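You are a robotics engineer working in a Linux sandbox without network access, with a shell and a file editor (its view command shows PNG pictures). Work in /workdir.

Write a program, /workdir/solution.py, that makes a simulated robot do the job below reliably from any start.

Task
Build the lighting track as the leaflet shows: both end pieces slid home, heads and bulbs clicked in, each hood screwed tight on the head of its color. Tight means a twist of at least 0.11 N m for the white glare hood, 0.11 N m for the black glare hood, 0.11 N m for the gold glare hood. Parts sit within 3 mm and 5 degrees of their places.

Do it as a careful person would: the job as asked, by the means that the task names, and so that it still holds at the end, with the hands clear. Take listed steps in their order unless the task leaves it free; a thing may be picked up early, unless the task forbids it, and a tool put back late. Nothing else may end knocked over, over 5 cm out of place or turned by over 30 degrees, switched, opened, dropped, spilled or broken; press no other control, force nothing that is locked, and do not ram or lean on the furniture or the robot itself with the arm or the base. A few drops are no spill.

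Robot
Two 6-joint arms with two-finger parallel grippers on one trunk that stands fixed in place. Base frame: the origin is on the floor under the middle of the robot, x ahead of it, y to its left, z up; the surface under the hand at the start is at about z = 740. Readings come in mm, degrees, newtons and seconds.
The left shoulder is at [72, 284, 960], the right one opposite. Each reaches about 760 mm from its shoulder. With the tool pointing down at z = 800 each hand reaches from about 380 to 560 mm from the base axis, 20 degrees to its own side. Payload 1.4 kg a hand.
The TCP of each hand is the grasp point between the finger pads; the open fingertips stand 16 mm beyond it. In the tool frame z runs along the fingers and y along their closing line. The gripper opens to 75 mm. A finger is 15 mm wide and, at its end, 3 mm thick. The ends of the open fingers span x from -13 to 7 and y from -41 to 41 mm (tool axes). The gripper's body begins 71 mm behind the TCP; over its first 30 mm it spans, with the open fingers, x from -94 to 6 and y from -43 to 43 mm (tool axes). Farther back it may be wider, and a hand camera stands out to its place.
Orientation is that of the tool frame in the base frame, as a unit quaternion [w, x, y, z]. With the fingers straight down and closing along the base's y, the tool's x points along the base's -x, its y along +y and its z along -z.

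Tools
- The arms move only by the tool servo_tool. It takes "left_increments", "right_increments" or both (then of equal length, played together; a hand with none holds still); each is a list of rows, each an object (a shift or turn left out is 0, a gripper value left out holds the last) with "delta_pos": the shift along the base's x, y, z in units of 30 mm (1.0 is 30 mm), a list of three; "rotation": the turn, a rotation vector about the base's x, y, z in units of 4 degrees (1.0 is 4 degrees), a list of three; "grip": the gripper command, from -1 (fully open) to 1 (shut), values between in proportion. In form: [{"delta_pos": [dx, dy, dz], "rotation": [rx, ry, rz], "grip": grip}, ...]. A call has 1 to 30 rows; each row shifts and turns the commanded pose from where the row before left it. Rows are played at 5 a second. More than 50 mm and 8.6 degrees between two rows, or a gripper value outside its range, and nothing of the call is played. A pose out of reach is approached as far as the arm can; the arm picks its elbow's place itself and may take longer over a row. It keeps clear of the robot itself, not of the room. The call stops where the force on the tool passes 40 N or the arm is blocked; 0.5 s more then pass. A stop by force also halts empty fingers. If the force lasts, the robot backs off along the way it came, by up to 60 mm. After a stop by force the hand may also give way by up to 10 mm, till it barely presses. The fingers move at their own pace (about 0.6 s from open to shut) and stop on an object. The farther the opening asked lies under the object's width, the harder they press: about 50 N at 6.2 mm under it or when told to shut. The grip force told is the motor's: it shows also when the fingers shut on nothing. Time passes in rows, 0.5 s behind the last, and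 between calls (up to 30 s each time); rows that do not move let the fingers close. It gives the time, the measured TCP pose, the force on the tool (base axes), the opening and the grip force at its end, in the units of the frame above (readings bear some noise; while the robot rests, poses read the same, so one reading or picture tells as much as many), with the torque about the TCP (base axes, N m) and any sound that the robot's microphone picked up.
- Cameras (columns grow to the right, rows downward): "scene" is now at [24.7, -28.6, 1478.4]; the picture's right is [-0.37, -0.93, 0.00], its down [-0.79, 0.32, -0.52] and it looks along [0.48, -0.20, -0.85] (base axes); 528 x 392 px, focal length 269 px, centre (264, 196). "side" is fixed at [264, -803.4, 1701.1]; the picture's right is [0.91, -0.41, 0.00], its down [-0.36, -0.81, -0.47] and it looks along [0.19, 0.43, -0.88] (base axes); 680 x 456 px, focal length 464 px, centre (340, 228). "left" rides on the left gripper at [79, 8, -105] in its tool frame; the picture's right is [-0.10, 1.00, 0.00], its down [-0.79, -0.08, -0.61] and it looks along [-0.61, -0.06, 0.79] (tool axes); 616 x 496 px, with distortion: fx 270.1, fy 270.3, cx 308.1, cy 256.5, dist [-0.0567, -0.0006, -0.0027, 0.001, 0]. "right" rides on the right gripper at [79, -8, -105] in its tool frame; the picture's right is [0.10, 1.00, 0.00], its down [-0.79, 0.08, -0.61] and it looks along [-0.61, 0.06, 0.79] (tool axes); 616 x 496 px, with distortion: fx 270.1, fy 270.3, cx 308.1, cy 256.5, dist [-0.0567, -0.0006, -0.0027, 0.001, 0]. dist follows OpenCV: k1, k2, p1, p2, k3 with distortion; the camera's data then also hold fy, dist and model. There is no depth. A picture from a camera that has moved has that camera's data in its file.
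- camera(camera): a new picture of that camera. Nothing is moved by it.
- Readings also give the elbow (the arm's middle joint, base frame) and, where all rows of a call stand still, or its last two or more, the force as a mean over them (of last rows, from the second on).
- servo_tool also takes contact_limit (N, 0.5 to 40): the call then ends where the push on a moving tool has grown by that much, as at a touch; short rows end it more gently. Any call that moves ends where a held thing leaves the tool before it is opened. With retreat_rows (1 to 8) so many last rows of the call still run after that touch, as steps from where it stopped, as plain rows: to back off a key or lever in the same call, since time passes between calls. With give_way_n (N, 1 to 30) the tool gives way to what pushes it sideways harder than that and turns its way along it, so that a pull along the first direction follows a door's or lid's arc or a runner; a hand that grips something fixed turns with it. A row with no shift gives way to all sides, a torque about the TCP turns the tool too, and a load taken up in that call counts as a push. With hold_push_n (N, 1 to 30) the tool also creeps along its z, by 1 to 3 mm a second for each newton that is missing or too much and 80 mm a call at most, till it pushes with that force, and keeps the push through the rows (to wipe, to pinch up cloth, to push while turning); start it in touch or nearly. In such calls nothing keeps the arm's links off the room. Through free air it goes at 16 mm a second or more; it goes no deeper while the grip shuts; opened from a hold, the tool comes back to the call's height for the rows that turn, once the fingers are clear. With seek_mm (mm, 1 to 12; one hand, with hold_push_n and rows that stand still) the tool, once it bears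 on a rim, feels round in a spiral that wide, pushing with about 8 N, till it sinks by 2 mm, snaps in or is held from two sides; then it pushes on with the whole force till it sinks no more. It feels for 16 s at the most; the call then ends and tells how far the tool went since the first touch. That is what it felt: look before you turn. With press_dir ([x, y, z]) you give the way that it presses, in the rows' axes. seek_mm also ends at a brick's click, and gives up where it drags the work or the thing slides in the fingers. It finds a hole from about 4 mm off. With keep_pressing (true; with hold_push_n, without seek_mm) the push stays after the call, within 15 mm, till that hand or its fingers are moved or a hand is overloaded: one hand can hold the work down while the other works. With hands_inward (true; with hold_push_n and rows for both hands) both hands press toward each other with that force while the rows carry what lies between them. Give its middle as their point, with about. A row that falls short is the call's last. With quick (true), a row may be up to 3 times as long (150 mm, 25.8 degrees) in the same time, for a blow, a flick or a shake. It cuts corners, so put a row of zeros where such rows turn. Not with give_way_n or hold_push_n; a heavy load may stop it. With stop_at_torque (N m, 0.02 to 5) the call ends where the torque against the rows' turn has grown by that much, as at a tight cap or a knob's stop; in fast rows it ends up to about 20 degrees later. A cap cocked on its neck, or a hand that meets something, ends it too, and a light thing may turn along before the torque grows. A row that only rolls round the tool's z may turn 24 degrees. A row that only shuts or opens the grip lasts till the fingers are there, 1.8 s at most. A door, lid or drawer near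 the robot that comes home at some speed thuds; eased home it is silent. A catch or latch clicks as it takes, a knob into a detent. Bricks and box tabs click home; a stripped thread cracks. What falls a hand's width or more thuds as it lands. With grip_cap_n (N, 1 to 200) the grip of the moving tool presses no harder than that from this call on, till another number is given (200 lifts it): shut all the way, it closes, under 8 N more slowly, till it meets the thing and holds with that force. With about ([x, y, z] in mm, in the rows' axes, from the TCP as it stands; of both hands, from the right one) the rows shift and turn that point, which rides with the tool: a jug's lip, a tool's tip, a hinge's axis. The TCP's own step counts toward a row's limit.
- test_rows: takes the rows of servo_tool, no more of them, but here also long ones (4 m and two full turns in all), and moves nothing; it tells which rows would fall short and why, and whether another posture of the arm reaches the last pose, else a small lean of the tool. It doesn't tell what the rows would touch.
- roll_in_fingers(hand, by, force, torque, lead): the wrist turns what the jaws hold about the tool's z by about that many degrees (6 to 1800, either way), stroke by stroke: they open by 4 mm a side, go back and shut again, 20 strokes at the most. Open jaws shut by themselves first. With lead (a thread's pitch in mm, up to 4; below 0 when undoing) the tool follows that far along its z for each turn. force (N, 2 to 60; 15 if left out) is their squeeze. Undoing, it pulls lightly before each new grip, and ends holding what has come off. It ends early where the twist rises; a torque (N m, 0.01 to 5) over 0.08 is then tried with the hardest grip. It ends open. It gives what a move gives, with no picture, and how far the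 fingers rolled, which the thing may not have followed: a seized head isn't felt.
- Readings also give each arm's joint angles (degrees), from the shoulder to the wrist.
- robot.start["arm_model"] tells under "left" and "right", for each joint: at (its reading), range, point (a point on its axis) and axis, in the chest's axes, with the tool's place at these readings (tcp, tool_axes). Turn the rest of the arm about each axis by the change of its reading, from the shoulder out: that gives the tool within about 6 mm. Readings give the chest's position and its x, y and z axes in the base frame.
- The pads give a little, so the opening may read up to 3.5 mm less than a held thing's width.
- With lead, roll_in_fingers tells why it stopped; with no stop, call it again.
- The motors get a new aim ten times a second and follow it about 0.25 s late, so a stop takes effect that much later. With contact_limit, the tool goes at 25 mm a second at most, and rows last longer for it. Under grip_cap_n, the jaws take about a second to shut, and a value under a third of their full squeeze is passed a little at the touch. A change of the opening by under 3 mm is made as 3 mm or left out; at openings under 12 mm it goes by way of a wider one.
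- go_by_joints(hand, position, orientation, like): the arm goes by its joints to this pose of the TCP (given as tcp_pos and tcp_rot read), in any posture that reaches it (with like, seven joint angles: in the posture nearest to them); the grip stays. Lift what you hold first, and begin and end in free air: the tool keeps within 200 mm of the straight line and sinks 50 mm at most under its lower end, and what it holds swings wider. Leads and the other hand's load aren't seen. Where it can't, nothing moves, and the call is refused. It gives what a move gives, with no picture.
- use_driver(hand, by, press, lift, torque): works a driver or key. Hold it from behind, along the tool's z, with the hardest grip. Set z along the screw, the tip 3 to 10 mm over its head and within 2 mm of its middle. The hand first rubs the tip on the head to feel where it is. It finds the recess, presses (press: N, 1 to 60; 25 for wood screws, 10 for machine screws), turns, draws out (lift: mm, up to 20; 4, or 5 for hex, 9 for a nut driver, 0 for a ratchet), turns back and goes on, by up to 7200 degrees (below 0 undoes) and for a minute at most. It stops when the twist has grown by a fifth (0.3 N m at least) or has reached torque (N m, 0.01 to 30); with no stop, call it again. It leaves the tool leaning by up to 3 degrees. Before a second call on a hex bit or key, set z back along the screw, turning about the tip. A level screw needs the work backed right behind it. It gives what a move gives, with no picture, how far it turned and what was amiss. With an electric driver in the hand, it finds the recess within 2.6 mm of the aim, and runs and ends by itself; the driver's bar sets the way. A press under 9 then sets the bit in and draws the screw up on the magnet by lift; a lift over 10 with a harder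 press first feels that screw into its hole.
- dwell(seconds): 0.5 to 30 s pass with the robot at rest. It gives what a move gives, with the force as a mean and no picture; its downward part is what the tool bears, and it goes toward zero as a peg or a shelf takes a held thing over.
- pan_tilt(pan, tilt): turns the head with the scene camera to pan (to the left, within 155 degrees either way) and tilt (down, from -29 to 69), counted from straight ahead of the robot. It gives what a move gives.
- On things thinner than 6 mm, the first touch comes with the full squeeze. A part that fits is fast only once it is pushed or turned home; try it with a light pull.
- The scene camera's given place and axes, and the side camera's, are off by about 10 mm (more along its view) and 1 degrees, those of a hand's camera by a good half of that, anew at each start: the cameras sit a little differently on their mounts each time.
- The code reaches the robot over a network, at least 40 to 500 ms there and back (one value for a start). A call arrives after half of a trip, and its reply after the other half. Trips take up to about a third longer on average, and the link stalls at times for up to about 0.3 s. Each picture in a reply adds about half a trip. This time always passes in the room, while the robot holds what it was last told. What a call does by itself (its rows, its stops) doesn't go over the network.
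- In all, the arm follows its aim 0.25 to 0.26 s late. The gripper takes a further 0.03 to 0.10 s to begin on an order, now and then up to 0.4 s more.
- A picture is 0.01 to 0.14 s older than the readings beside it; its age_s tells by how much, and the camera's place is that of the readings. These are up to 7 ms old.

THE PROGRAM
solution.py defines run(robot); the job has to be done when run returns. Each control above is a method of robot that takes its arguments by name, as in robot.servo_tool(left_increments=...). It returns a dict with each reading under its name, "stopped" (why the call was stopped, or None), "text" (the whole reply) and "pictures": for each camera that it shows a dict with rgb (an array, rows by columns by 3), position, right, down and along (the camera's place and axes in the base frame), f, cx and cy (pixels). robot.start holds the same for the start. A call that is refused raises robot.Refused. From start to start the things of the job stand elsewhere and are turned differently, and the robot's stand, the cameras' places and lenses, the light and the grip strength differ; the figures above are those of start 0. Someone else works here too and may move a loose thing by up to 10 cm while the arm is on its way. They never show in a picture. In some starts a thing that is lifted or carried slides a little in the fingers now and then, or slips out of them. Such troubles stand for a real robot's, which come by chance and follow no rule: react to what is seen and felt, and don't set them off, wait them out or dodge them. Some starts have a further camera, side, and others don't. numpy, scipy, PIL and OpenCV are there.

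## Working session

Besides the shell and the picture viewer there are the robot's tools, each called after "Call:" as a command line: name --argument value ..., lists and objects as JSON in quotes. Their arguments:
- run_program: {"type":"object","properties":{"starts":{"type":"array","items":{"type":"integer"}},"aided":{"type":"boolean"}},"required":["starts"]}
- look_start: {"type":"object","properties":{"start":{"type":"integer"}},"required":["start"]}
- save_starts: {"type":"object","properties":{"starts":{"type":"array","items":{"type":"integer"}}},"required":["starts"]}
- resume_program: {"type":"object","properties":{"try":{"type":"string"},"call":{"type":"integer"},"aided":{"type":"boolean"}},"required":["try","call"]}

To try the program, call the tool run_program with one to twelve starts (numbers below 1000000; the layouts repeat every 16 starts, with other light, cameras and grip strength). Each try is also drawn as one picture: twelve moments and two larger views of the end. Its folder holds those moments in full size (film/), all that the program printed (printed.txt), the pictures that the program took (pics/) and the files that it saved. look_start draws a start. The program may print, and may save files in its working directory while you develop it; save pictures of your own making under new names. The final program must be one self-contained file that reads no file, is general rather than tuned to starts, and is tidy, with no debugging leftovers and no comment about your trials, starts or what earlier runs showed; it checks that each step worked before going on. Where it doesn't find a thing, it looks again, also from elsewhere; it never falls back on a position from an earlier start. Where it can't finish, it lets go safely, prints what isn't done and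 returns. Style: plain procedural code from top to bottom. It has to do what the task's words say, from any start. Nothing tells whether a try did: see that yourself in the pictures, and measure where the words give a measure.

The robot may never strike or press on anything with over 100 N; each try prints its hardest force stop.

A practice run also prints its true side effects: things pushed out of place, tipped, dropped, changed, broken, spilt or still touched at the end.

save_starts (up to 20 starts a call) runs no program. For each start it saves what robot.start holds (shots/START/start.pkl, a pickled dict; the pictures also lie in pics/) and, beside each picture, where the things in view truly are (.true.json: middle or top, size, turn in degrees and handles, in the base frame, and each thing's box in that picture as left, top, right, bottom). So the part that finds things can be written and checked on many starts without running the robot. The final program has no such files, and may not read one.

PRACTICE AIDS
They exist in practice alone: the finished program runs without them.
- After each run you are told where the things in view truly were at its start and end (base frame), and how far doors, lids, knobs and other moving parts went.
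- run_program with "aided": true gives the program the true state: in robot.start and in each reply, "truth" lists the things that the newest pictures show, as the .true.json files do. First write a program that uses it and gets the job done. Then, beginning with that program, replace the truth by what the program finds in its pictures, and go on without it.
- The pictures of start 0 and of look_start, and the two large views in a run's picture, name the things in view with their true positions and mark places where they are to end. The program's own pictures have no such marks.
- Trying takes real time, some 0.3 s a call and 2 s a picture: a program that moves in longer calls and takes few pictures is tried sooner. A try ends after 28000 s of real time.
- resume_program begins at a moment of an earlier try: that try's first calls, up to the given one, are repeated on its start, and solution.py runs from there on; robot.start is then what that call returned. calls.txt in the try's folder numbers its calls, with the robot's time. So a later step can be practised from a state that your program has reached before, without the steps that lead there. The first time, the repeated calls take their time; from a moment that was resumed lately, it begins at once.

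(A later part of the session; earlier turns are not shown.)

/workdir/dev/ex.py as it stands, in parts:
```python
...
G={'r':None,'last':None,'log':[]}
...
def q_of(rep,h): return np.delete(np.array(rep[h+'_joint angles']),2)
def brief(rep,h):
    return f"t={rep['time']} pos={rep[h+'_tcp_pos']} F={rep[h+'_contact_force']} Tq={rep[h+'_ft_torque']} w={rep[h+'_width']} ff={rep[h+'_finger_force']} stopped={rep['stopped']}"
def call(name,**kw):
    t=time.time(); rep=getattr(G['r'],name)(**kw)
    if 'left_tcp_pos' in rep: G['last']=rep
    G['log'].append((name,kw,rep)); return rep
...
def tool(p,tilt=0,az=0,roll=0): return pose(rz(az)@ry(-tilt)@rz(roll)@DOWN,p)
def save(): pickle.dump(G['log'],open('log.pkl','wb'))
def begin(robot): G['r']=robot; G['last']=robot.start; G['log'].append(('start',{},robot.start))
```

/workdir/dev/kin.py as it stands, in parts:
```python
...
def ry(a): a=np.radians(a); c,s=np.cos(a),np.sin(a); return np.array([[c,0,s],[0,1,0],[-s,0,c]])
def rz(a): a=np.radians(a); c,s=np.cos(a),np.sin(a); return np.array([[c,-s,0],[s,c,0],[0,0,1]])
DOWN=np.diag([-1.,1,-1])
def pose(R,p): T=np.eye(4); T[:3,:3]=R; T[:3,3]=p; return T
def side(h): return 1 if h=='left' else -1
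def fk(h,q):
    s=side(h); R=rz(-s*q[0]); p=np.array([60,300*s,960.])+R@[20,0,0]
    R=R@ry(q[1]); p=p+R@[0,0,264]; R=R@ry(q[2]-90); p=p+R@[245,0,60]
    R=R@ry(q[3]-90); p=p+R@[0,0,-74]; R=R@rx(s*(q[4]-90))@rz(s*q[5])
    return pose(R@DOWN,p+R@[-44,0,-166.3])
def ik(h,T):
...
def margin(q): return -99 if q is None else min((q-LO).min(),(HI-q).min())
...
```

View /workdir/pics/a.png

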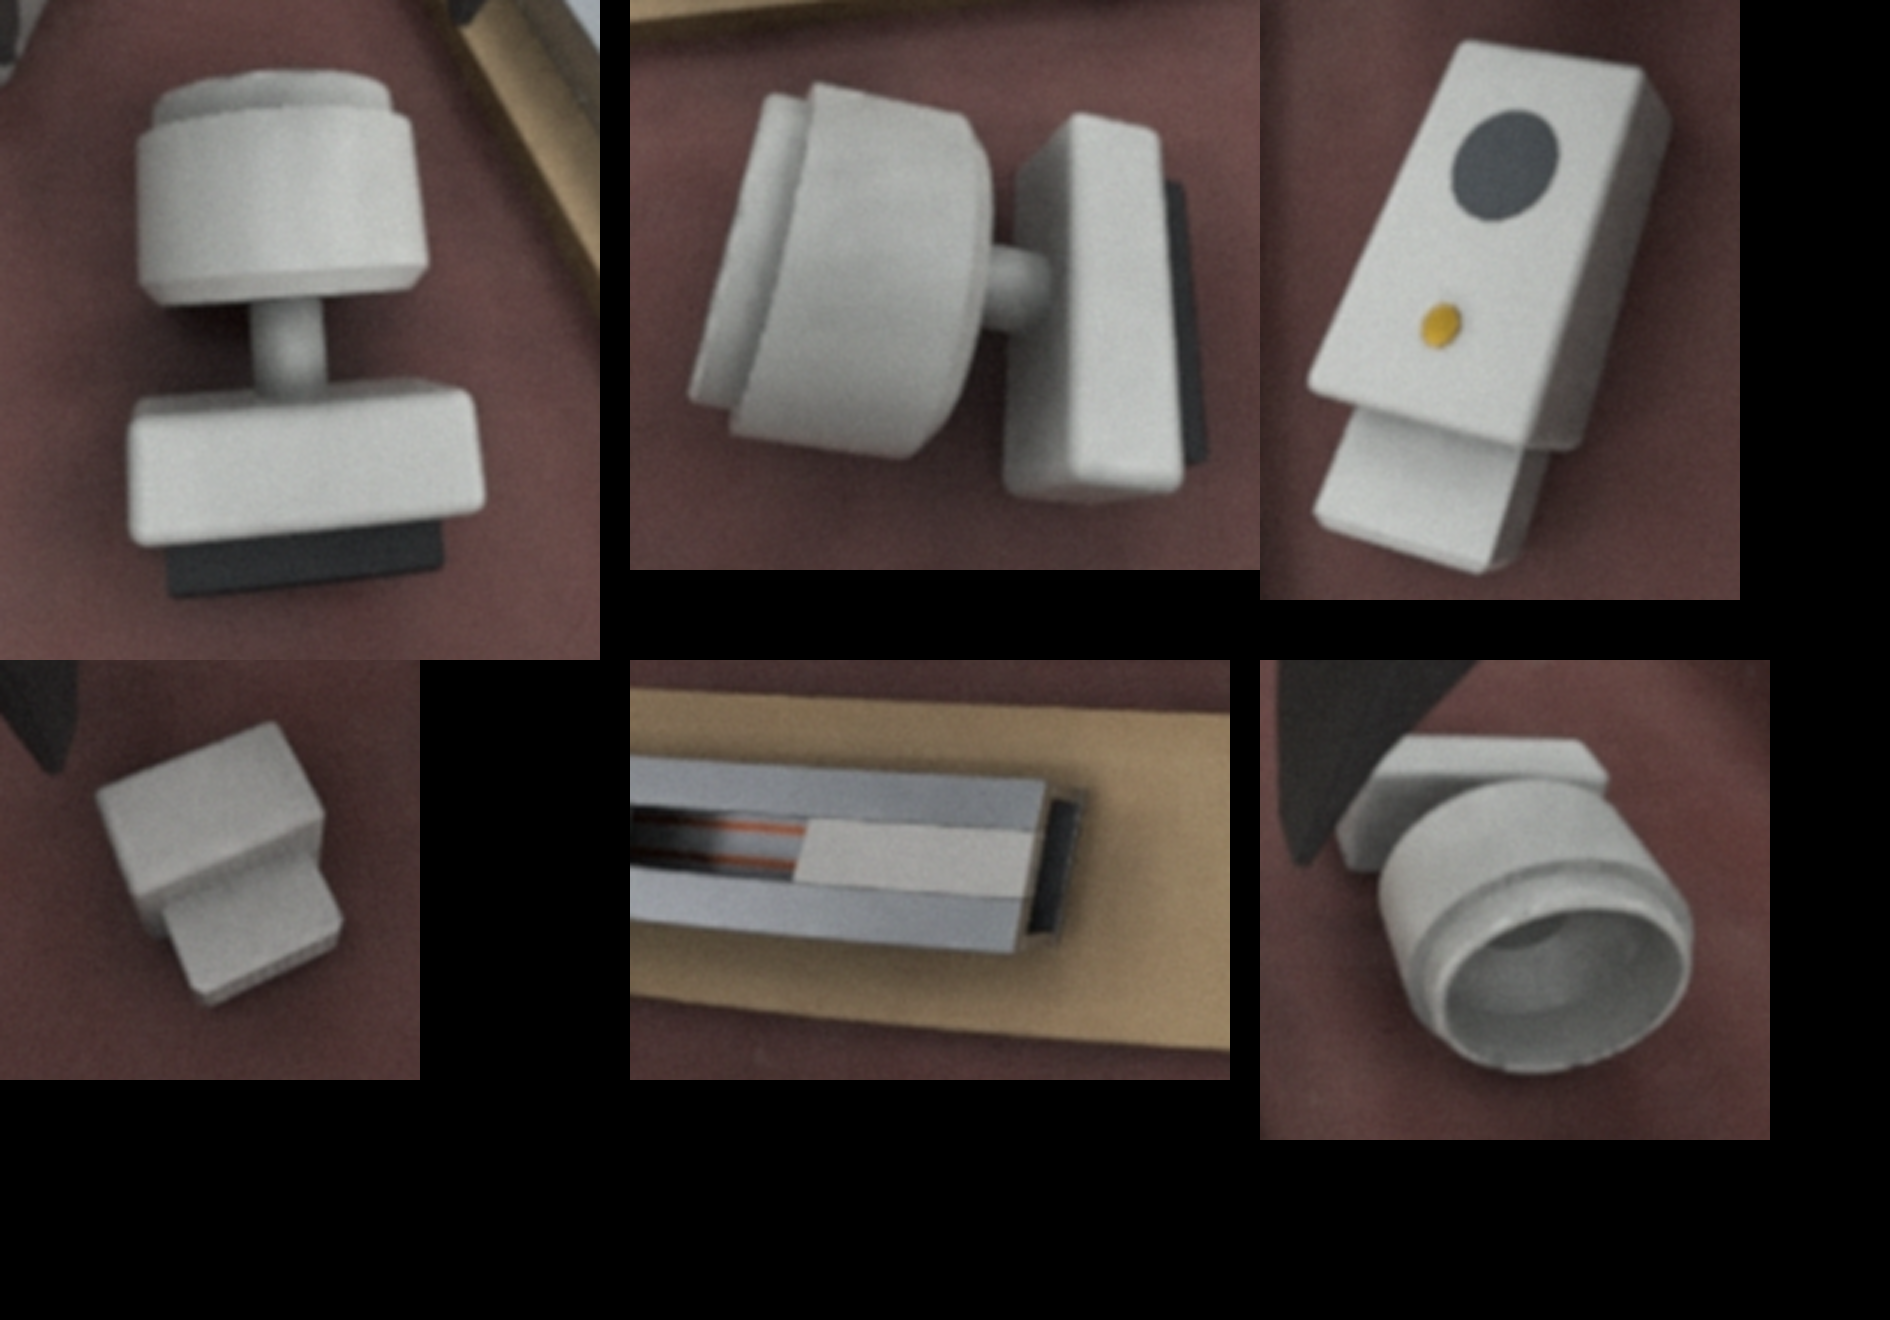

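```bash
cd /workdir/dev; cat >> ex.py <<'E'
def jrows(h,qa,qb,step=40,ang=8):
    n=1
    while True:
        Ts=[fk(h,qa+(qb-qa)*t) for t in np.linspace(0,1,n+1)]
        D=[(B[:3,3]-A[:3,3],np.degrees(Rot.from_matrix(B[:3,:3]@A[:3,:3].T).as_rotvec())) for A,B in zip(Ts,Ts[1:])]
        if all(np.linalg.norm(d)<=step and np.linalg.norm(r)<=ang for d,r in D): break
        n+=1
    return [{'delta_pos':list(map(float,d/30)),'rotation':list(map(float,r/4))} for d,r in D],Ts
def jgo(h,T,**kw):
    rows,_=jrows(h,q_of(G['last'],h),ik(h,T))
    for i in range(0,len(rows),30): rep=call('servo_tool',**{h+'_increments':rows[i:i+30]},**kw)
    return rep
def grip(h,g,**kw): return call('servo_tool',**{h+'_increments':[{'grip':g}]},**kw)
def truth(name):
    return [t for t in G['last'].get('truth',[]) if t['name']==name]
E
cat > e1.py <<'E'
def run(robot):
    begin(robot); rng=np.random.default_rng(1)
    bb=[t for t in robot.start['truth'] if t['name']=='bulb block']
    c=np.array(bb[0]['centre'])+[-98,135,0]
    park={'left':tool([200,560,1000],0,60),'right':tool([200,-560,1000],0,-60)}
    for h in park: jgo(h,park[h])
    call('pan_tilt',pan=0,tilt=55); call('camera',camera='scene')
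    for h in ['left','right']:
        k=0
        while k<22:
            R=rz(rng.uniform(-110,110))@ry(rng.uniform(-10,10))
            a=rng.uniform(0,360); R=rz(a)@ry(rng.uniform(0,45))@rz(-a)@R@DOWN
            look=c+[rng.uniform(-10,30),rng.uniform(-150,150),0]
            ray=R@np.array([-0.35,0,0.94]); cam=look-ray*rng.uniform(230,330)
            T=pose(R,cam-R@[79,0,-105]); q=ik(h,T)
            if margin(q)<6 or T[2,3]<850 or cam[2]<880 or T[0,3]<260 or T[0,3]>600: continue
            rows,Ts=jrows(h,q_of(G['last'],h),q)
            if min(min(t[2,3],(t@[79,0,-105,1])[2]-30) for t in Ts)<835 or len(rows)>30: continue
            k+=1
            rep=jgo(h,T); e0=q_of(rep,h)-q
            rep=call('dwell',seconds=0.6); e1=q_of(rep,h)-q
            print(h,k,np.round(q),np.round(e0,1),np.round(e1,1),rep[h+'_contact_force'])
            call('camera',camera=h)
        jgo(h,tool([330,300*side(h),950],0,0))
        for g in [-1,-0.5,0,0.5,1]:
            rep=grip(h,g); call('dwell',seconds=0.5); print(brief(G['last'],h)); call('camera',camera=h)
        grip(h,-1)
        jgo(h,park[h])
    # outside views of the right gripper
    jgo('right',tool([400,-120,880],0,0))
    for T in [tool([400,60,900],40,-90),tool([500,30,900],35,-120),tool([330,50,900],35,-60)]:
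        print(margin(ik('left',T)))
        if margin(ik('left',T))>2: jgo('left',T); call('dwell',seconds=0.5); call('camera',camera='left')
    jgo('left',tool([400,60,900],40,-90))
    for roll in [-90,90]:
        jgo('right',tool([400,-140,880],0,0,roll)); call('dwell',seconds=0.5); call('camera',camera='left')
    save()
E
cat kin.py ex.py e1.py > ../solution.py
```

```text
(no output)
```

Call:
run_program --starts '[3,6,19]' --aided true

```text
start 3: the program ran to its end; ended at 248 s after 186 calls; force stops 0; side effects: none; picture: runs/005_start3/film.png
truly, at the start (base frame, mm): power feed middle [254.0, 302.0, 753.0], turned 58.0 degrees; end cap middle [286.0, 26.0, 753.0], turned 87.0 degrees; white track head middle [297.0, 178.0, 766.0], turned 166.0 degrees; black track head middle [613.0, 266.0, 766.0], turned -64.0 degrees; gold track head middle [587.0, 369.0, 766.0], turned -33.0 degrees; spot bulb middle [451.0, -222.0, 765.0], turned -29.0 degrees; spot bulb middle [626.0, -115.0, 765.0], turned -33.0 degrees; spot bulb middle [582.0, 114.0, 765.0], turned -58.0 degrees; white glare hood middle [466.0, -326.0, 763.0], turned -136.0 degrees; black glare hood middle [288.0, -210.0, 763.0], turned 10.0 degrees; gold glare hood middle [307.0, -399.0, 763.0], turned -38.0 degrees; bulb block middle [508.0, -65.0, 751.0], turned -90.0 degrees; head block middle [503.0, 317.0, 751.0], turned -85.0 degrees
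truly, at the end (base frame, mm): power feed middle [254.0, 302.0, 753.0], turned 58.0 degrees; end cap middle [286.0, 26.0, 753.0], turned 87.0 degrees; white track head middle [297.0, 178.0, 766.0], turned 166.0 degrees; black track head middle [613.0, 266.0, 766.0], turned -64.0 degrees; gold track head middle [587.0, 369.0, 766.0], turned -33.0 degrees; spot bulb middle [451.0, -222.0, 765.0], turned -29.0 degrees; spot bulb middle [626.0, -115.0, 765.0], turned -33.0 degrees; spot bulb middle [582.0, 114.0, 765.0], turned -58.0 degrees; white glare hood middle [466.0, -326.0, 763.0], turned -136.0 degrees; black glare hood middle [288.0, -210.0, 763.0], turned 10.0 degrees; gold glare hood middle [307.0, -399.0, 763.0], turned -38.0 degrees; bulb block middle [508.0, -65.0, 751.0], turned -90.0 degrees; head block middle [503.0, 317.0, 751.0], turned -85.0 degrees; leaflet middle [789.0, 69.0, 873.0], turned -94.0 degrees
 1.8, 0.1]
right 7 [ 53.  53.  63.  75. 112. -46.] [-0.2 -0.8  0.4 -2.5 -1.2  0.5] [-0.2 -0.7  0.3 -1.3 -0.5  0.2] [-4.8, -6.9, 0.5]
right 8 [ 24.  44.  70.  58.  58. -43.] [ 0.1  0.8 -1.2  2.3  2.5 -1.9] [-0.   0.8 -1.2  2.2  1.3 -1.9] [2.4, 1.0, -1.2]
right 9 [ 15.   9. 127.  21.  55. -57.] [ 0.6  0.6 -0.9  2.1  0.5  2.2] [ 0.6  0.4 -0.5 -0.3  0.2  1.5] [3.7, 1.0, -0.7]
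right 10 [34. 37. 77. 65. 97. 85.] [ 0.5 -0.2 -0.8  0.   0.2 -2.2] [ 0.5 -0.1 -0.8  0.6  0.5 -0.8] [-3.8, -4.3, -1.5]
right 11 [ 56.  23. 101.  42. 112. -58.] [-0.7 -0.5  1.2 -0.9 -1.1  1.3] [-0.6 -0.5  1.2 -1.1 -1.   0. ] [2.7, 4.5, -1.4]
right 12 [42. 45. 59. 60. 77. 90.] [-0.   1.5 -4.   2.5  0.5 -1.7] [-0.   1.6 -4.1  2.8  0.3 -1.2] [-8.4, -5.7, -2.7]
right 13 [ 61.  58.  45.  65. 107. -43.] [ 0.3 -0.9  1.4 -0.2 -0.   2.7] [ 0.3 -0.9  1.4 -0.2  0.3  1.5] [-2.1, -4.2, 0.9]
right 14 [ 25.  18. 125.   4.  64.  55.] [ 0.5  1.2 -1.1  1.9  1.7 -1.8] [ 0.4  1.2 -1.   1.   0.9 -0.7] [4.0, 1.8, -1.5]
right 15 [40. 42. 62. 73. 91. 16.] [-0.5 -0.2 -0.3 -1.6 -1.9  1. ] [-0.5 -0.1 -0.4  0.  -1.3  0.1] [-6.0, -5.3, -2.0]
right 16 [42. 46. 47. 81. 87. 32.] [-0.2 -0.5  0.8 -1.1  1.  -2.4] [-0.1 -0.4  0.5 -0.2  0.8 -1.1] [-6.2, -6.3, -2.8]
right 17 [54. 62. 23. 76. 91. 11.] [ 0.1  3.1 -6.3  3.4 -0.9  1.7] [ 0.1  3.6 -7.2  3.5 -0.7  1.2] [-1.9, -1.9, 1.0]
right 18 [ 32.  41.  57.  77.  80. -36.] [ 0.4  0.6 -0.8  1.2  2.2  1.7] [ 0.3  0.5 -0.4  0.6  1.6  0.3] [8.0, 6.0, 1.1]
right 19 [ 52.  20. 100.  51. 109. -48.] [-0.1  0.4 -0.8  0.7 -1.7 -0.4] [-0.1  0.3 -0.6  0.3 -1.4 -0.5] [3.0, 3.7, -0.5]
right 20 [43. 48. 53. 73. 96. 38.] [-0.   0.8 -2.1  1.2  1.1 -2.1] [-0.   0.8 -2.1  1.6  0.9 -0.9] [1.3, 0.8, 1.7]
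right 21 [ 48.  38.  79.  45. 103.  53.] [-0.3  0.7 -0.6  3.  -1.5 -0.9] [-0.2  0.5 -0.1  0.6 -1.1  0.1] [5.0, 4.5, -0.3]
right 22 [ 52.  50.  53.  73. 106.  96.] [ 0.1  0.4 -1.2 -0.9  0.3 -1.4] [ 0.1  0.4 -1.3  0.2  0.5  0.1] [-4.1, -5.8, -1.3]
t=209.7 pos=[328.3, -303.3, 949.9] F=[4.8, 0.3, 1.6] Tq=[-0.07, 0.02, -0.01] w=75.0 ff=0.0 stopped=None
t=212.0 pos=[327.9, -303.5, 949.6] F=[3.4, -0.3, 1.0] Tq=[-0.07, 0.06, -0.04] w=55.9 ff=0.0 stopped=None
t=214.4 pos=[328.1, -303.0, 949.8] F=[-0.3, 0.2, -1.7] Tq=[-0.05, 0.04, -0.01] w=37.9 ff=0.0 stopped=None
t=216.8 pos=[328.3, -303.3, 949.7] F=[0.8, 0.8, -0.7] Tq=[-0.04, 0.06, -0.06] w=19.1 ff=0.1 stopped=None
t=219.2 pos=[327.9, -303.6, 949.5] F=[4.3, 0.7, 1.4] Tq=[-0.05, 0.05, -0.06] w=0.0 ff=45.8 stopped=None
50.890676219695834
-99
52.15097808677254

start 6: the program ran to its end; ended at 294 s after 186 calls; force stops 0; side effects: none; picture: runs/005_start6/film.png
truly, at the start (base frame, mm): power feed middle [373.0, 376.0, 753.0], turned 123.0 degrees; end cap middle [271.0, -23.0, 753.0], turned 153.0 degrees; white track head middle [636.0, -50.0, 766.0], turned 11.0 degrees; black track head middle [384.0, 261.0, 766.0], turned 7.0 degrees; gold track head middle [409.0, 458.0, 766.0], turned 115.0 degrees; spot bulb middle [640.0, -321.0, 765.0], turned 12.0 degrees; spot bulb middle [621.0, -225.0, 759.0], turned -93.0 degrees; spot bulb middle [440.0, -554.0, 765.0], turned 130.0 degrees; white glare hood middle [587.0, -511.0, 763.0], turned 169.0 degrees; black glare hood middle [306.0, -292.0, 763.0], turned 40.0 degrees; gold glare hood middle [404.0, -367.0, 763.0], turned -25.0 degrees; head block middle [561.0, 240.0, 751.0], turned -90.0 degrees; bulb block middle [558.0, -165.0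, 751.0], turned -90.0 degrees
truly, at the end (base frame, mm): power feed middle [373.0, 376.0, 753.0], turned 123.0 degrees; end cap middle [271.0, -23.0, 753.0], turned 153.0 degrees; white track head middle [636.0, -50.0, 766.0], turned 11.0 degrees; black track head middle [384.0, 261.0, 766.0], turned 7.0 degrees; gold track head middle [409.0, 458.0, 766.0], turned 115.0 degrees; spot bulb middle [640.0, -321.0, 765.0], turned 12.0 degrees; spot bulb middle [621.0, -225.0, 759.0], turned -93.0 degrees; spot bulb middle [440.0, -554.0, 765.0], turned 130.0 degrees; white glare hood middle [587.0, -511.0, 763.0], turned 169.0 degrees; black glare hood middle [306.0, -292.0, 763.0], turned 40.0 degrees; gold glare hood middle [404.0, -367.0, 763.0], turned -25.0 degrees; bulb block middle [558.0, -165.0, 751.0], turned -90.0 degrees; head block middle [561.0, 240.0, 751.0], turned -90.0 degrees; leaflet middle [846.0, -18.0, 873.0], turned -84.0 degrees
 -1.9]
right 7 [26. 38. 69. 70. 91.  2.] [-0.5 -0.4 -0.1 -1.3 -2.2  1. ] [-0.5 -0.4 -0.2  0.2 -1.4  0.1] [1.1, 0.3, 1.2]
right 8 [28. 41. 56. 78. 86. 18.] [-0.   0.1 -0.3 -0.7  1.  -2. ] [-0.   0.2 -0.4  0.1  0.7 -0.6] [-8.0, -4.8, -2.7]
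right 9 [42. 42. 59. 60. 87. -1.] [ 0.   1.1 -2.5  3.  -0.6  1.2] [ 0.1  1.1 -2.5  2.4 -0.4  0.7] [-2.0, -2.6, -0.7]
right 10 [ 17.  43.  53.  81.  79. -50.] [-0.1 -0.1  1.4 -2.4  0.6  1.4] [-0.2 -0.   1.2 -1.5  0.2  0. ] [-2.2, -0.3, -2.0]
right 11 [ 46.  46.  62.  60. 102. -51.] [ 0.1 -0.7  0.5  0.4 -1.1 -0.2] [ 0.1 -0.6  0.2  0.4 -1.  -0.2] [-5.8, -5.3, -0.7]
right 12 [ 32.  26. 110.  18.  86. 108.] [-0.3  1.3 -1.5  1.8 -0.2 -2.4] [-0.4  1.1 -1.3  1.4 -0.5 -1. ] [4.0, 3.0, -1.8]
right 13 [ 34.  12. 111.  43. 105. -66.] [-0.1  1.2 -1.9  1.3 -0.6  2.2] [-0.1  1.2 -2.   1.7 -0.6  1. ] [-0.4, -1.0, -2.8]
right 14 [ 17.   4. 137.   5.  84. 110.] [-0.4  0.1 -0.7  1.9 -0.6 -2.9] [-0.5  0.1 -0.6  1.6 -0.8 -1.6] [2.4, 1.6, -0.6]
right 15 [29. 42. 64. 67. 95. 25.] [-0.6  0.1 -1.  -0.  -1.8  0.9] [-0.5  0.1 -1.   0.4 -1.4  0.5] [-5.3, -2.3, 0.1]
right 16 [34. 32. 91. 38. 99. 40.] [-0.   1.3 -1.4  3.7 -0.7 -1.8] [-0.   1.2 -1.3  1.7 -0.3 -1.1] [5.7, 4.0, -1.1]
right 17 [ 39.  38.  74.  61. 105.  83.] [ 0.1 -0.2 -0.4 -1.2  0.4 -1.3] [ 0.1 -0.2 -0.4 -0.2  0.7  0.4] [-2.8, -2.9, 0.0]
right 18 [ 36.  28.  93.  41.  89. -52.] [ 0.1 -0.5  1.7 -1.   0.8  2.1] [ 0.1 -0.6  1.8 -1.3  0.6  0.8] [4.6, 3.3, 0.3]
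right 19 [ 12.  27. 109.  24.  71.  87.] [ 0.5 -0.2 -0.9  1.4  1.6 -1.6] [ 0.5 -0.2 -0.9  1.3  1.5 -0.5] [1.4, 0.0, 1.3]
right 20 [ 25.  17. 105.  40.  96.  88.] [-0.4  0.7 -0.5 -1.4 -2.7 -0.2] [-0.3  0.6 -0.5 -0.4 -1.4 -0.1] [1.0, 0.7, -2.2]
right 21 [ 40.  32.  77.  62. 104. -34.] [-0.4 -1.1  1.2 -1.4 -1.   1.5] [-0.4 -1.1  1.2 -1.  -0.9  0.4] [-5.2, -5.0, -1.6]
right 22 [ 37.  39.  73.  65. 110. -47.] [ 0.3 -0.5  1.  -0.9  0.   0.4] [ 0.2 -0.2  0.5 -0.4  0.   0.1] [-6.2, -4.9, -1.2]
t=252.5 pos=[332.3, -302.8, 949.5] F=[5.5, 0.3, 1.5] Tq=[-0.07, -0.01, 0.04] w=74.9 ff=0.1 stopped=None
t=255.2 pos=[332.3, -302.8, 950.6] F=[-3.6, -0.1, -1.3] Tq=[-0.08, -0.08, 0.05] w=56.2 ff=0.1 stopped=None
t=257.8 pos=[331.9, -302.2, 950.4] F=[3.0, -0.1, 0.3] Tq=[-0.05, -0.02, 0.02] w=37.8 ff=0.1 stopped=None
t=260.5 pos=[331.3, -302.4, 950.2] F=[3.6, 0.2, 1.5] Tq=[-0.08, 0.0, 0.0] w=19.1 ff=0.0 stopped=None
t=263.1 pos=[331.3, -301.9, 950.1] F=[0.8, -0.7, -0.7] Tq=[0.0, 0.01, 0.01] w=0.0 ff=44.2 stopped=None
50.890676219695834
-99
52.15097808677254

start 19: the program ran to its end; ended at 276 s after 186 calls; force stops 0; side effects: none; picture: runs/005_start19/film.png
truly, at the start (base frame, mm): power feed middle [254.0, 302.0, 753.0], turned 58.0 degrees; end cap middle [286.0, 26.0, 753.0], turned 87.0 degrees; white track head middle [297.0, 178.0, 766.0], turned 166.0 degrees; black track head middle [613.0, 266.0, 766.0], turned -64.0 degrees; gold track head middle [587.0, 369.0, 766.0], turned -33.0 degrees; spot bulb middle [451.0, -222.0, 765.0], turned -29.0 degrees; spot bulb middle [626.0, -115.0, 765.0], turned -33.0 degrees; spot bulb middle [582.0, 114.0, 765.0], turned -58.0 degrees; white glare hood middle [466.0, -326.0, 763.0], turned -136.0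 degrees; black glare hood middle [288.0, -210.0, 763.0], turned 10.0 degrees; gold glare hood middle [307.0, -399.0, 763.0], turned -38.0 degrees; bulb block middle [508.0, -65.0, 751.0], turned -90.0 degrees; head block middle [503.0, 317.0, 751.0], turned -85.0 degrees
truly, at the end (base frame, mm): power feed middle [254.0, 302.0, 753.0], turned 58.0 degrees; end cap middle [286.0, 26.0, 753.0], turned 87.0 degrees; white track head middle [297.0, 178.0, 766.0], turned 166.0 degrees; black track head middle [613.0, 266.0, 766.0], turned -64.0 degrees; gold track head middle [587.0, 369.0, 766.0], turned -33.0 degrees; spot bulb middle [451.0, -222.0, 765.0], turned -29.0 degrees; spot bulb middle [626.0, -115.0, 765.0], turned -33.0 degrees; spot bulb middle [582.0, 114.0, 765.0], turned -58.0 degrees; white glare hood middle [466.0, -326.0, 763.0], turned -136.0 degrees; black glare hood middle [288.0, -210.0, 763.0], turned 10.0 degrees; gold glare hood middle [307.0, -399.0, 763.0], turned -38.0 degrees; bulb block middle [508.0, -65.0, 751.0], turned -90.0 degrees; head block middle [503.0, 317.0, 751.0], turned -85.0 degrees; leaflet middle [789.0, 69.0, 873.0], turned -94.0 degrees
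.3, 0.5]
right 7 [ 53.  53.  63.  75. 112. -46.] [-0.5 -1.4  1.6 -2.9 -1.3  0.4] [-0.4 -1.3  1.5 -1.7 -0.5  0.1] [-5.0, -6.7, -0.3]
right 8 [ 24.  44.  70.  58.  58. -43.] [ 0.3  0.7 -1.2  2.   2.4 -1.5] [ 0.3  0.7 -1.2  1.8  1.3 -1.4] [1.9, 0.0, -1.8]
right 9 [ 15.   9. 127.  21.  55. -57.] [-0.1  0.1 -0.4  2.7 -0.   1.2] [-0.1 -0.1 -0.1  0.4 -0.2  0.5] [4.9, 0.8, -0.1]
right 10 [34. 37. 77. 65. 97. 85.] [ 0.5  0.8 -1.9  0.1  0.1 -2.1] [ 0.5  0.9 -2.1  0.8  0.4 -0.8] [-5.6, -4.3, -1.0]
right 11 [ 56.  23. 101.  42. 112. -58.] [-0.2 -0.5  1.3 -0.8 -0.9  1.7] [-0.2 -0.6  1.4 -1.1 -0.8  0.5] [3.9, 3.8, -0.6]
right 12 [42. 45. 59. 60. 77. 90.] [-0.   1.3 -3.5  2.2  0.7 -2.3] [-0.1  1.4 -3.6  2.3  0.3 -1.2] [-7.7, -5.0, -1.8]
right 13 [ 61.  58.  45.  65. 107. -43.] [ 0.5 -0.2  0.5  0.1  0.3  2.9] [ 0.5 -0.2  0.5 -0.1  0.6  1.6] [0.3, 0.3, 2.3]
right 14 [ 25.  18. 125.   4.  64.  55.] [-0.1  1.4 -1.5  2.5  1.1 -2.1] [-0.1  1.1 -1.3  1.8  0.6 -1.3] [4.9, 2.2, -1.3]
right 15 [40. 42. 62. 73. 91. 16.] [-0.4 -0.5 -0.  -1.9 -2.   1.1] [-0.4 -0.5 -0.1 -0.3 -1.4  0.4] [-5.9, -4.1, -1.6]
right 16 [42. 46. 47. 81. 87. 32.] [ 0.2  0.4 -0.8 -0.3  1.1 -2.2] [ 0.2  0.8 -1.4  1.   0.8 -1. ] [-6.3, -6.1, -3.2]
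right 17 [54. 62. 23. 76. 91. 11.] [-0.   1.4 -3.4  3.1 -0.9  1.8] [-0.   1.8 -4.2  2.8 -0.7  1.2] [-2.7, -4.0, 0.8]
right 18 [ 32.  41.  57.  77.  80. -36.] [-0.1  0.9 -0.7 -0.1  1.3  1. ] [-0.1  0.9 -0.7 -0.1  0.8 -0.4] [7.1, 3.9, 1.5]
right 19 [ 52.  20. 100.  51. 109. -48.] [ 0.  -0.3  0.1  1.5 -2.2  0.6] [ 0.  -0.5  0.3  0.4 -1.2  0.2] [0.6, 1.6, -0.3]
right 20 [43. 48. 53. 73. 96. 38.] [ 0.2  1.3 -2.7  1.1  1.3 -2. ] [ 0.2  1.3 -2.8  1.5  1.2 -0.8] [-7.4, -5.4, -1.9]
right 21 [ 48.  38.  79.  45. 103.  53.] [-0.1  1.  -1.5  3.8 -1.7 -0.9] [ 0.   1.  -1.3  1.8 -1.2  0.1] [3.8, 4.4, 0.2]
right 22 [ 52.  50.  53.  73. 106.  96.] [ 0.2 -0.9  0.9 -2.   0.4 -1.3] [ 0.2 -0.8  0.8 -1.   0.6  0.4] [-1.7, -2.8, 1.0]
t=232.8 pos=[329.1, -301.8, 949.4] F=[1.8, 0.3, -0.4] Tq=[-0.09, -0.01, -0.01] w=74.9 ff=0.1 stopped=None
t=235.6 pos=[328.9, -302.1, 949.3] F=[4.8, -0.8, 1.1] Tq=[-0.05, 0.04, -0.06] w=56.1 ff=0.1 stopped=None
t=238.5 pos=[329.0, -301.7, 949.2] F=[2.3, -0.3, 0.8] Tq=[-0.07, 0.05, -0.03] w=38.0 ff=0.1 stopped=None
t=241.3 pos=[328.8, -302.1, 949.0] F=[4.6, -0.2, 1.1] Tq=[-0.04, 0.05, -0.05] w=19.1 ff=0.1 stopped=None
t=244.1 pos=[328.9, -302.4, 949.0] F=[1.4, -0.2, 0.0] Tq=[-0.07, 0.06, -0.06] w=0.0 ff=44.9 stopped=None
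50.890676219695834
-99
52.15097808677254
```

```bash
cd /workdir/runs; ls; head -30 005*/printed.txt | cut -c1-200
```

```text
002_start3
003_start3
004_start3
005_start19
005_start3
005_start6
==> 005_start19/printed.txt <==
left 1 [ 32.  35.  74.  74. 100. -42.] [-0.5  0.4 -0.9  0.7 -1.4  1.1] [-0.3  0.4 -0.9  0.6 -1.2  0.7] [-2.3, 2.0, 0.4]
left 2 [ 6. 27. 81. 74. 75. 54.] [-0.   1.5 -1.6  1.3  1.  -2.3] [-0.   1.4 -1.6  1.3  0.8 -1.3] [5.2, 0.0, 1.0]
left 3 [ 15.  14.  99.  58.  72. -69.] [-0.1  1.4 -2.   2.1  0.7  2. ] [ 0.   1.3 -1.9  1.9  0.7  0.9] [5.0, -1.0, 1.2]
left 4 [ 22.  29.  89.  62.  84. -71.] [-0.1 -0.4  0.2 -0.9 -1.9  0.2] [-0.  -0.4  0.1 -0.6 -0.9 -0. ] [-6.5, 2.4, -1.2]
left 5 [ 13.  32.  82.  70.  77. -70.] [ 0.1 -0.6  0.9 -1.2  1.6 -0.9] [-0.  -0.6  0.9 -0.4  1.  -0.9] [-5.3, 0.5, -1.1]
left 6 [ 45.  58.  41.  80.  89. -33.] [-0.2 -0.5  0.1 -0.4 -1.9 -1.3] [-0.1  0.1 -0.9  0.5 -1.3 -0.4] [-7.6, 7.9, -1.9]
left 7 [ 52.  14. 111.  53. 123.  42.] [-0.4  1.  -0.5  1.1 -1.5 -1.2] [-0.3  1.  -0.3  0.3 -0.8  0.3] [2.3, -2.1, -0.8]
left 8 [ 26.  20. 119.  15.  67.  61.] [ 0.1 -0.7  0.   1.3  2.5 -0. ] [ 0.1 -0.7  0.2  0.5  1.5  0.4] [1.9, 0.4, 1.4]
left 9 [ 16.   5. 119.  38.  95.  26.] [-0.1  0.6 -1.   0.1 -1.9  1.2] [-0.1  0.6 -1.   0.6 -1.3  0.6] [3.1, -0.8, -2.6]
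left 10 [ 67.  33.  85.  59. 124. -28.] [ 0.1 -0.8  1.2 -1.5 -1.   0.8] [ 0.1 -0.7  1.1 -1.  -0.5  0.2] [-2.4, 4.9, -1.5]
left 11 [ 55.  32.  79.  59. 109.  -3.] [ 0.   0.8 -0.7  1.   1.5 -2. ] [-0.1  0.8 -0.8  1.   1.  -1.2] [1.3, -2.2, -1.0]
left 12 [ 43.  39.  72.  68. 101.  -6.] [ 0.2 -0.2 -0.6 -0.3  0.8  1. ] [ 0.2 -0.2 -0.6  0.2  0.1  0.8] [-1.8, 3.0, 0.5]
left 13 [  8.  37.  81.  69.  69. 100.] [-0.1 -0.4  1.8 -1.5  0.8 -1.7] [-0.1 -0.8  2.2 -1.6  0.6 -0.5] [6.6, -0.7, -1.1]
left 14 [ 45.  10. 109.  36.  93.  84.] [-0.5  0.7 -1.   1.3 -2.   0.8] [-0.4  0.6 -0.9  0.9 -1.4  0.3] [3.4, -2.7, -0.1]
left 15 [ 43.  31.  79.  67. 103.  38.] [-0.1 -0.8  0.5 -1.8 -1.2  1.1] [-0.1 -0.7  0.3 -0.8 -0.9 -0. ] [-5.6, 4.4, -1.0]
left 16 [31. 43. 66. 67. 88.  6.] [ 0.1 -0.6  1.3 -0.6  2.3  1.9] [ 0.  -0.6  1.2 -0.6  1.3 -0.1] [-5.4, 2.7, 0.2]
left 17 [42. 34. 76. 55. 92.  3.] [-0.1  0.8 -1.1  1.5 -1.4  0.1] [ 0.   0.7 -1.   0.8 -1.1 -0.1] [2.4, -2.2, -1.1]
left 18 [ 29.   1. 139.   8.  90.  69.] [-0.1  0.8 -1.3  2.4  0.3 -2.1] [-0.1  0.8 -1.3  1.5  0.4 -0.9] [0.9, -1.1, -1.8]
left 19 [26. 35. 78. 69. 90. -5.] [-0.3 -0.6  0.4 -1.8 -0.2  1.9] [-0.3 -0.4  0.1 -0.4 -0.2  0.5] [-6.0, 1.6, -1.6]
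left 20 [  2.  34.  79.  70.  65. -47.] [ 0.1  0.5  0.1 -0.5  1.6  1.7] [ 0.1  0.5  0.1 -0.4  0.6  0.3] [3.0, 0.0, -1.0]
left 21 [-13.  32.  86.  71.  59.  32.] [ 0.2 -0.8  1.  -0.9  0.5 -1. ] [ 0.1 -0.8  0.9 -0.8  0.4 -0.5] [0.5, -0.8, -1.8]
left 22 [ 40.  43.  61.  75.  87. -66.] [-0.2  1.4 -3.5  2.4 -0.9  1.7] [-0.2  1.4 -3.6  2.5 -0.6  0.8] [-7.7, 5.2, -0.8]
t=111.6 pos=[328.1, 300.4, 948.6] F=[3.6, -0.3, 1.4] Tq=[-0.08, 0.09, -0.04] w=74.9 ff=0.0 stopped=None
t=114.3 pos=[328.0, 300.2, 948.1] F=[5.2, 0.0, -0.1] Tq=[-0.04, 0.04, -0.02] w=56.1 ff=0.0 stopped=None
t=117.1 pos=[327.9, 300.1, 948.5] F=[3.7, -0.3, 0.4] Tq=[-0.06, 0.05, -0.03] w=38.0 ff=0.0 stopped=None
t=119.9 pos=[327.9, 300.0, 948.2] F=[5.0, 0.3, 0.9] Tq=[-0.06, 0.04, 0.0] w=19.1 ff=0.1 stopped=None
t=122.8 pos=[327.8, 299.9, 948.0] F=[4.9, 0.8, 1.5] Tq=[-0.06, 0.0, -0.06] w=0.0 ff=45.4 stopped=None
right 1 [ 22.  10. 113.  40.  72. 104.] [ 0.1  0.  -0.3  0.9  0.6 -1.3] [ 0.2  0.  -0.7  0.3  0.5 -0.2] [-3.0, -0.9, -1.9]
right 2 [ 67.  32.  93.  45. 128.  84.] [-0.2 -0.2  0.5 -0.9 -2.5  1.2] [-0.1 -0.2  0.3 -0.7 -1.4  1. ] [-1.3, -6.6, -0.5]
right 3 [ 47.  32.  79.  57. 102.  60.] [ 0.1 -0.   0.5 -1.6  2.6  0.6] [-0.1 -0.   0.4 -0.7  1.2 -0.6] [-3.5, -4.8, -0.4]

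==> 005_start3/printed.txt <==
left 1 [ 32.  35.  74.  74. 100. -42.] [ 0.2  0.7 -1.2  1.  -0.8  0.7] [ 0.2  0.7 -1.   0.8 -0.6  0.4] [2.3, -1.2, 2.3]
left 2 [ 6. 27. 81. 74. 75. 54.] [-0.1  1.8 -2.7  1.4  1.  -2.6] [-0.   1.8 -2.7  1.5  0.8 -1.3] [4.0, 0.0, -0.6]
left 3 [ 15.  14.  99.  58.  72. -69.] [-0.1  0.7 -0.7  1.2  0.8  2.6] [ 0.   0.7 -0.7  1.   0.7  1.1] [0.7, 0.2, 0.1]
left 4 [ 22.  29.  89.  62.  84. -71.] [-0.  -1.   1.3 -1.4 -1.  -0. ] [-0.1 -0.8  0.9 -1.  -0.9 -0.3] [-5.7, 1.0, -1.2]
left 5 [ 13.  32.  82.  70.  77. -70.] [ 0.4  0.4 -0.6 -0.6  1.6 -0.9] [ 0.3  0.5 -0.8  0.4  0.9 -0.6] [-5.1, 0.9, -0.5]
left 6 [ 45.  58.  41.  80.  89. -33.] [-0.  -0.4  0.2 -0.4 -1.7 -0.9] [ 0.1 -0.8  1.8 -0.8 -1.1  0.1] [6.9, -7.8, 1.1]
left 7 [ 52.  14. 111.  53. 123.  42.] [-0.5  0.5 -1.2  1.8 -1.1 -1.7] [-0.5  0.4 -1.   1.1 -0.4 -0.2] [3.5, -4.5, -0.3]
left 8 [ 26.  20. 119.  15.  67.  61.] [ 0.4 -0.5 -0.3  1.5  2.7 -0. ] [ 0.3 -0.5 -0.3  0.7  1.7  0.3] [0.2, 0.7, 1.8]
left 9 [ 16.   5. 119.  38.  95.  26.] [ 0.5  1.1 -0.8 -0.6 -2.   2.6] [ 0.5  0.9 -0.8  0.4 -1.   1.5] [1.9, -0.4, -1.2]
left 10 [ 67.  33.  85.  59. 124. -28.] [ 0.  -1.1  1.7 -1.5 -1.   0.6] [ 0.2 -1.1  1.6 -1.1 -0.4  0.2] [-1.3, 3.5, 0.5]
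left 11 [ 55.  32.  79.  59. 109.  -3.] [-0.2  0.7 -0.5  0.8  1.4 -1.9] [-0.3  0.7 -0.5  0.8  0.8 -1.2] [-0.2, 0.2, -2.2]
left 12 [ 43.  39.  72.  68. 101.  -6.] [ 0.4 -0.8  0.4 -0.9  0.8  1. ] [ 0.3 -0.8  0.3 -0.4  0.2  0.8] [-5.3, 5.2, -0.6]
left 13 [  8.  37.  81.  69.  69. 100.] [ 0.1 -0.6  1.8 -1.5  0.7 -0.8] [-0.  -0.6  1.8 -1.4  0.4 -0.4] [-1.9, 0.0, -2.0]
left 14 [ 45.  10. 109.  36.  93.  84.] [-0.6  0.6 -0.7  1.1 -2.2  0.5] [-0.5  0.5 -0.5  0.6 -1.6  0.2] [3.9, -3.6, 0.8]
left 15 [ 43.  31.  79.  67. 103.  38.] [-0.4 -0.8  0.3 -2.  -1.1  0.7] [-0.4 -0.6 -0.1 -0.8 -0.9 -0.5] [-5.0, 4.6, -2.7]
left 16 [31. 43. 66. 67. 88.  6.] [ 0.  -1.1  2.2 -0.9  2.2  1.8] [-0.1 -1.   2.1 -0.9  1.1 -0.2] [-6.2, 4.2, -1.4]
left 17 [42. 34. 76. 55. 92.  3.] [ 0.   0.6 -1.   1.  -1.   0.3] [ 0.   0.6 -1.   0.8 -0.8 -0. ] [2.5, -2.2, -0.8]
left 18 [ 29.   1. 139.   8.  90.  69.] [ 0.5  0.7 -1.1  2.1  0.6 -1.6] [ 0.5  0.6 -0.9  1.1  0.6 -0.6] [3.0, -3.7, -1.0]
left 19 [26. 35. 78. 69. 90. -5.] [-0.5 -0.3  0.  -2.   0.   2. ] [-0.6 -0.2 -0.1 -0.7 -0.1  0.5] [-6.3, 2.1, -1.2]
left 20 [  2.  34.  79.  70.  65. -47.] [ 0.2  0.3 -0.  -0.1  1.7  1.8] [ 0.1  0.3 -0.1  0.3  0.7 -0. ] [-2.4, 0.8, -1.9]
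left 21 [-13.  32.  86.  71.  59.  32.] [ 0.2 -0.7  1.  -0.9  0.7 -1.7] [ 0.2 -0.7  1.  -0.9  0.6 -0.4] [4.3, 1.0, -0.8]
left 22 [ 40.  43.  61.  75.  87. -66.] [ 0.   1.2 -3.1  2.2 -0.9  1.5] [ 0.   1.4 -3.4  2.6 -0.5  1. ] [-6.1, 5.9, -2.4]
t=100.5 pos=[329.7, 298.9, 947.2] F=[3.8, -0.5, -1.2] Tq=[-0.05, 0.03, -0.06] w=75.0 ff=0.1 stopped=None
t=102.8 pos=[329.7, 298.7, 947.5] F=[3.9, -0.4, 0.8] Tq=[-0.08, 0.03, -0.01] w=55.9 ff=0.0 stopped=None
t=105.3 pos=[329.7, 299.4, 947.3] F=[5.4, 0.2, 1.2] Tq=[0.0, 0.05, -0.01] w=37.9 ff=0.1 stopped=None
t=107.7 pos=[329.7, 299.1, 947.0] F=[5.3, -0.2, 1.5] Tq=[-0.03, 0.06, 0.0] w=19.1 ff=0.1 stopped=None
t=110.0 pos=[331.0, 299.1, 947.7] F=[-3.2, 0.9, -1.1] Tq=[-0.06, 0.0, -0.02] w=0.0 ff=44.9 stopped=None
right 1 [ 22.  10. 113.  40.  72. 104.] [ 0.2  1.  -1.2  1.3  0.7 -1.8] [ 0.4  0.8 -0.9  0.4  0.7 -0.2] [4.0, 2.1, 0.0]
right 2 [ 67.  32.  93.  45. 128.  84.] [-0.5 -1.7  1.7 -1.3 -3.   0.4] [-0.4 -1.4  1.3 -1.2 -1.7 -0.1] [-2.3, -6.1, 0.2]
right 3 [ 47.  32.  79.  57. 102.  60.] [ 0.4  0.8 -1.1 -0.8  2.7  1.1] [ 0.1  0.8 -1.1  0.3  1.2 -0.3] [1.6, 1.8, 0.8]

==> 005_start6/printed.txt <==
left 1 [18. 45. 51. 82. 75. 66.] [-0.3 -1.   1.2  0.   0.2 -1.7] [-0.2 -1.   1.2  0.   0.1 -1. ] [-6.8, 1.2, -1.9]
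left 2 [ 27.  32.  75.  61.  74. -58.] [ 0.3  2.  -2.5  1.6  0.3  1.6] [ 0.3  2.  -2.5  1.6  0.3  1. ] [2.1, -0.8, -0.1]
left 3 [ 30.  52.  50.  76.  84. -63.] [-0.2 -0.9  0.6 -2.2 -1.6  0.3] [-0.1 -0.6 -0.  -0.6 -0.6 -0.2] [-7.5, 4.8, -1.9]
left 4 [ 55.  38.  76.  66. 123.  46.] [-0.2  0.1  0.8 -0.2 -1.9 -2.8] [-0.1  0.1  0.8 -0.4 -1.3 -1.2] [1.3, -3.9, -0.7]
left 5 [35. 37. 92. 22. 71. 69.] [ 0.1  0.3 -1.1  2.4  2.2 -0.1] [ 0.1  0.3 -1.1  1.6  1.2  0.4] [4.7, -3.8, -1.0]
left 6 [28. 23. 97. 44. 98. 38.] [ 0.  -0.3 -0.  -1.2 -1.9  1.6] [ 0.  -0.4  0.1 -0.5 -1.2  0.7] [0.9, -0.1, -2.3]
left 7 [ 19.  56.  49.  79.  68. 112.] [-0.4  1.1 -2.3  1.2  1.2 -3. ] [-0.5  1.1 -2.3  1.8  0.6 -1.8] [0.3, 0.9, 1.5]
left 8 [49. 34. 76. 46. 94. 88.] [-0.4  0.9 -1.1  1.9 -1.9  1.4] [-0.3  0.8 -0.9  1.1 -1.   0.8] [5.0, -5.2, 0.8]
left 9 [ 39.  20. 115.  13.  96.  77.] [ 0.2 -0.   0.1  1.2 -0.   0.4] [ 0.3 -0.1  0.4 -0.2 -0.   0.2] [3.6, -2.4, -1.1]
left 10 [ 14.  50.  52.  76.  65. -33.] [-0.2  0.1 -0.9 -0.7  0.3  1.3] [-0.2  0.2 -1.2  0.4 -0.2 -0.1] [-8.7, 1.9, -1.9]
left 11 [ 2. 38. 75. 66. 57. 50.] [-0.3 -0.4  1.6 -0.9 -0.1 -1. ] [-0.3 -0.6  1.8 -1.2 -0.2 -0.5] [6.7, 0.9, 1.3]
left 12 [ 36.  47.  69.  39.  61. -49.] [ 0.   0.6 -2.1  2.6 -0.8  1.4] [ 0.   0.7 -2.2  2.3 -0.6  0.2] [-8.0, 4.0, -1.0]
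left 13 [ 11.  20. 100.  44.  67. -24.] [ 0.2  0.8 -0.9 -0.4 -0.1 -1.4] [ 0.1  0.7 -0.8 -0.4 -0.1 -0.8] [5.3, -0.5, 0.3]
left 14 [ 57.  23. 109.  19. 118.  30.] [ 0.4  0.  -0.7  2.  -0.7  0.5] [ 0.4 -0.1 -0.2  1.4 -0.4  0.8] [0.3, 0.0, 0.5]
left 15 [24. 54. 49. 76. 86. 88.] [-0.1  0.9 -2.6  0.8  1.6 -0.9] [-0.1  0.9 -2.6  1.4  1.  -0.2] [-2.7, 1.7, -0.5]
left 16 [ 41.  39.  78.  52. 106. -22.] [ 0.4  0.9 -0.3  1.   0.1  2.9] [ 0.4  0.9 -0.3  0.7  0.4  1.8] [3.0, -2.6, -0.7]
left 17 [ 28.  22. 113.  13.  66.  97.] [ 0.1  0.8 -2.4  3.7  1.5 -2.4] [ 0.1  0.8 -2.3  3.3  1.1 -1.2] [4.6, -1.8, -1.5]
left 18 [ 32.  24.  99.  33.  82. -47.] [ 0.2  0.8 -2.8  2.7 -0.3  1.1] [ 0.2  0.7 -2.8  2.7 -0.3  0.8] [-1.1, -0.5, 0.7]
left 19 [ 14.  18. 120.  18.  66. 101.] [-0.5  0.6  0.5 -0.2 -0.1 -2.8] [-0.5  0.5  0.5 -0.4 -0.3 -1.7] [4.2, -1.0, -0.4]
left 20 [41. 43. 82. 24. 84. 82.] [-0.5 -0.4  0.4 -1.3 -2.   1.4] [-0.4 -0.4  0.2 -1.  -1.3  0.6] [-5.4, 4.8, 0.7]
left 21 [ 25.  40.  95.  20.  54. 100.] [-0.   0.8 -0.8  1.9  1.9 -2.2] [-0.   0.5 -0.4  1.6  0.8 -1.5] [5.5, -1.4, -3.0]
left 22 [ 34.  28.  80.  60.  90. -67.] [ 0.3  1.9 -3.   1.6 -0.2  2.3] [ 0.3  1.9 -3.   1.9  0.1  1. ] [2.0, -0.7, -2.9]
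t=120.4 pos=[331.1, 302.9, 952.7] F=[3.7, -0.3, 1.3] Tq=[0.01, 0.01, -0.06] w=74.9 ff=0.0 stopped=None
t=123.1 pos=[331.1, 302.6, 952.8] F=[3.3, 0.4, -0.6] Tq=[0.05, 0.0, -0.05] w=56.2 ff=0.0 stopped=None
t=125.8 pos=[331.0, 302.6, 952.9] F=[3.4, 0.3, -0.7] Tq=[0.04, -0.02, -0.01] w=37.8 ff=0.1 stopped=None
t=128.5 pos=[331.0, 302.9, 952.9] F=[3.4, -0.7, -0.2] Tq=[0.04, 0.0, -0.03] w=19.1 ff=0.1 stopped=None
t=131.1 pos=[330.9, 301.7, 953.0] F=[3.8, 0.5, -0.2] Tq=[0.04, -0.05, -0.06] w=0.0 ff=44.6 stopped=None
right 1 [ -3.  20. 112.  39.  50. -80.] [-0.3  0.3 -0.9  1.5  0.7  1.4] [-0.3  0.3 -0.9  1.1  0.5  0.8] [-0.3, -0.2, 2.3]
right 2 [18. 36. 78. 64. 96. 70.] [ 0.4 -0.2 -0.  -1.1 -0.4 -2.4] [ 0.4 -0.1 -0.1 -0.7 -0.  -1.1] [-6.4, -2.5, -0.5]
right 3 [ 39.  14. 114.  33. 108. -75.] [-0.1 -0.4  1.3 -0.8 -1.   1.9] [-0.1 -0.5  1.4 -1.3 -0.9  0.7] [3.2, 4.1, -0.5]
```

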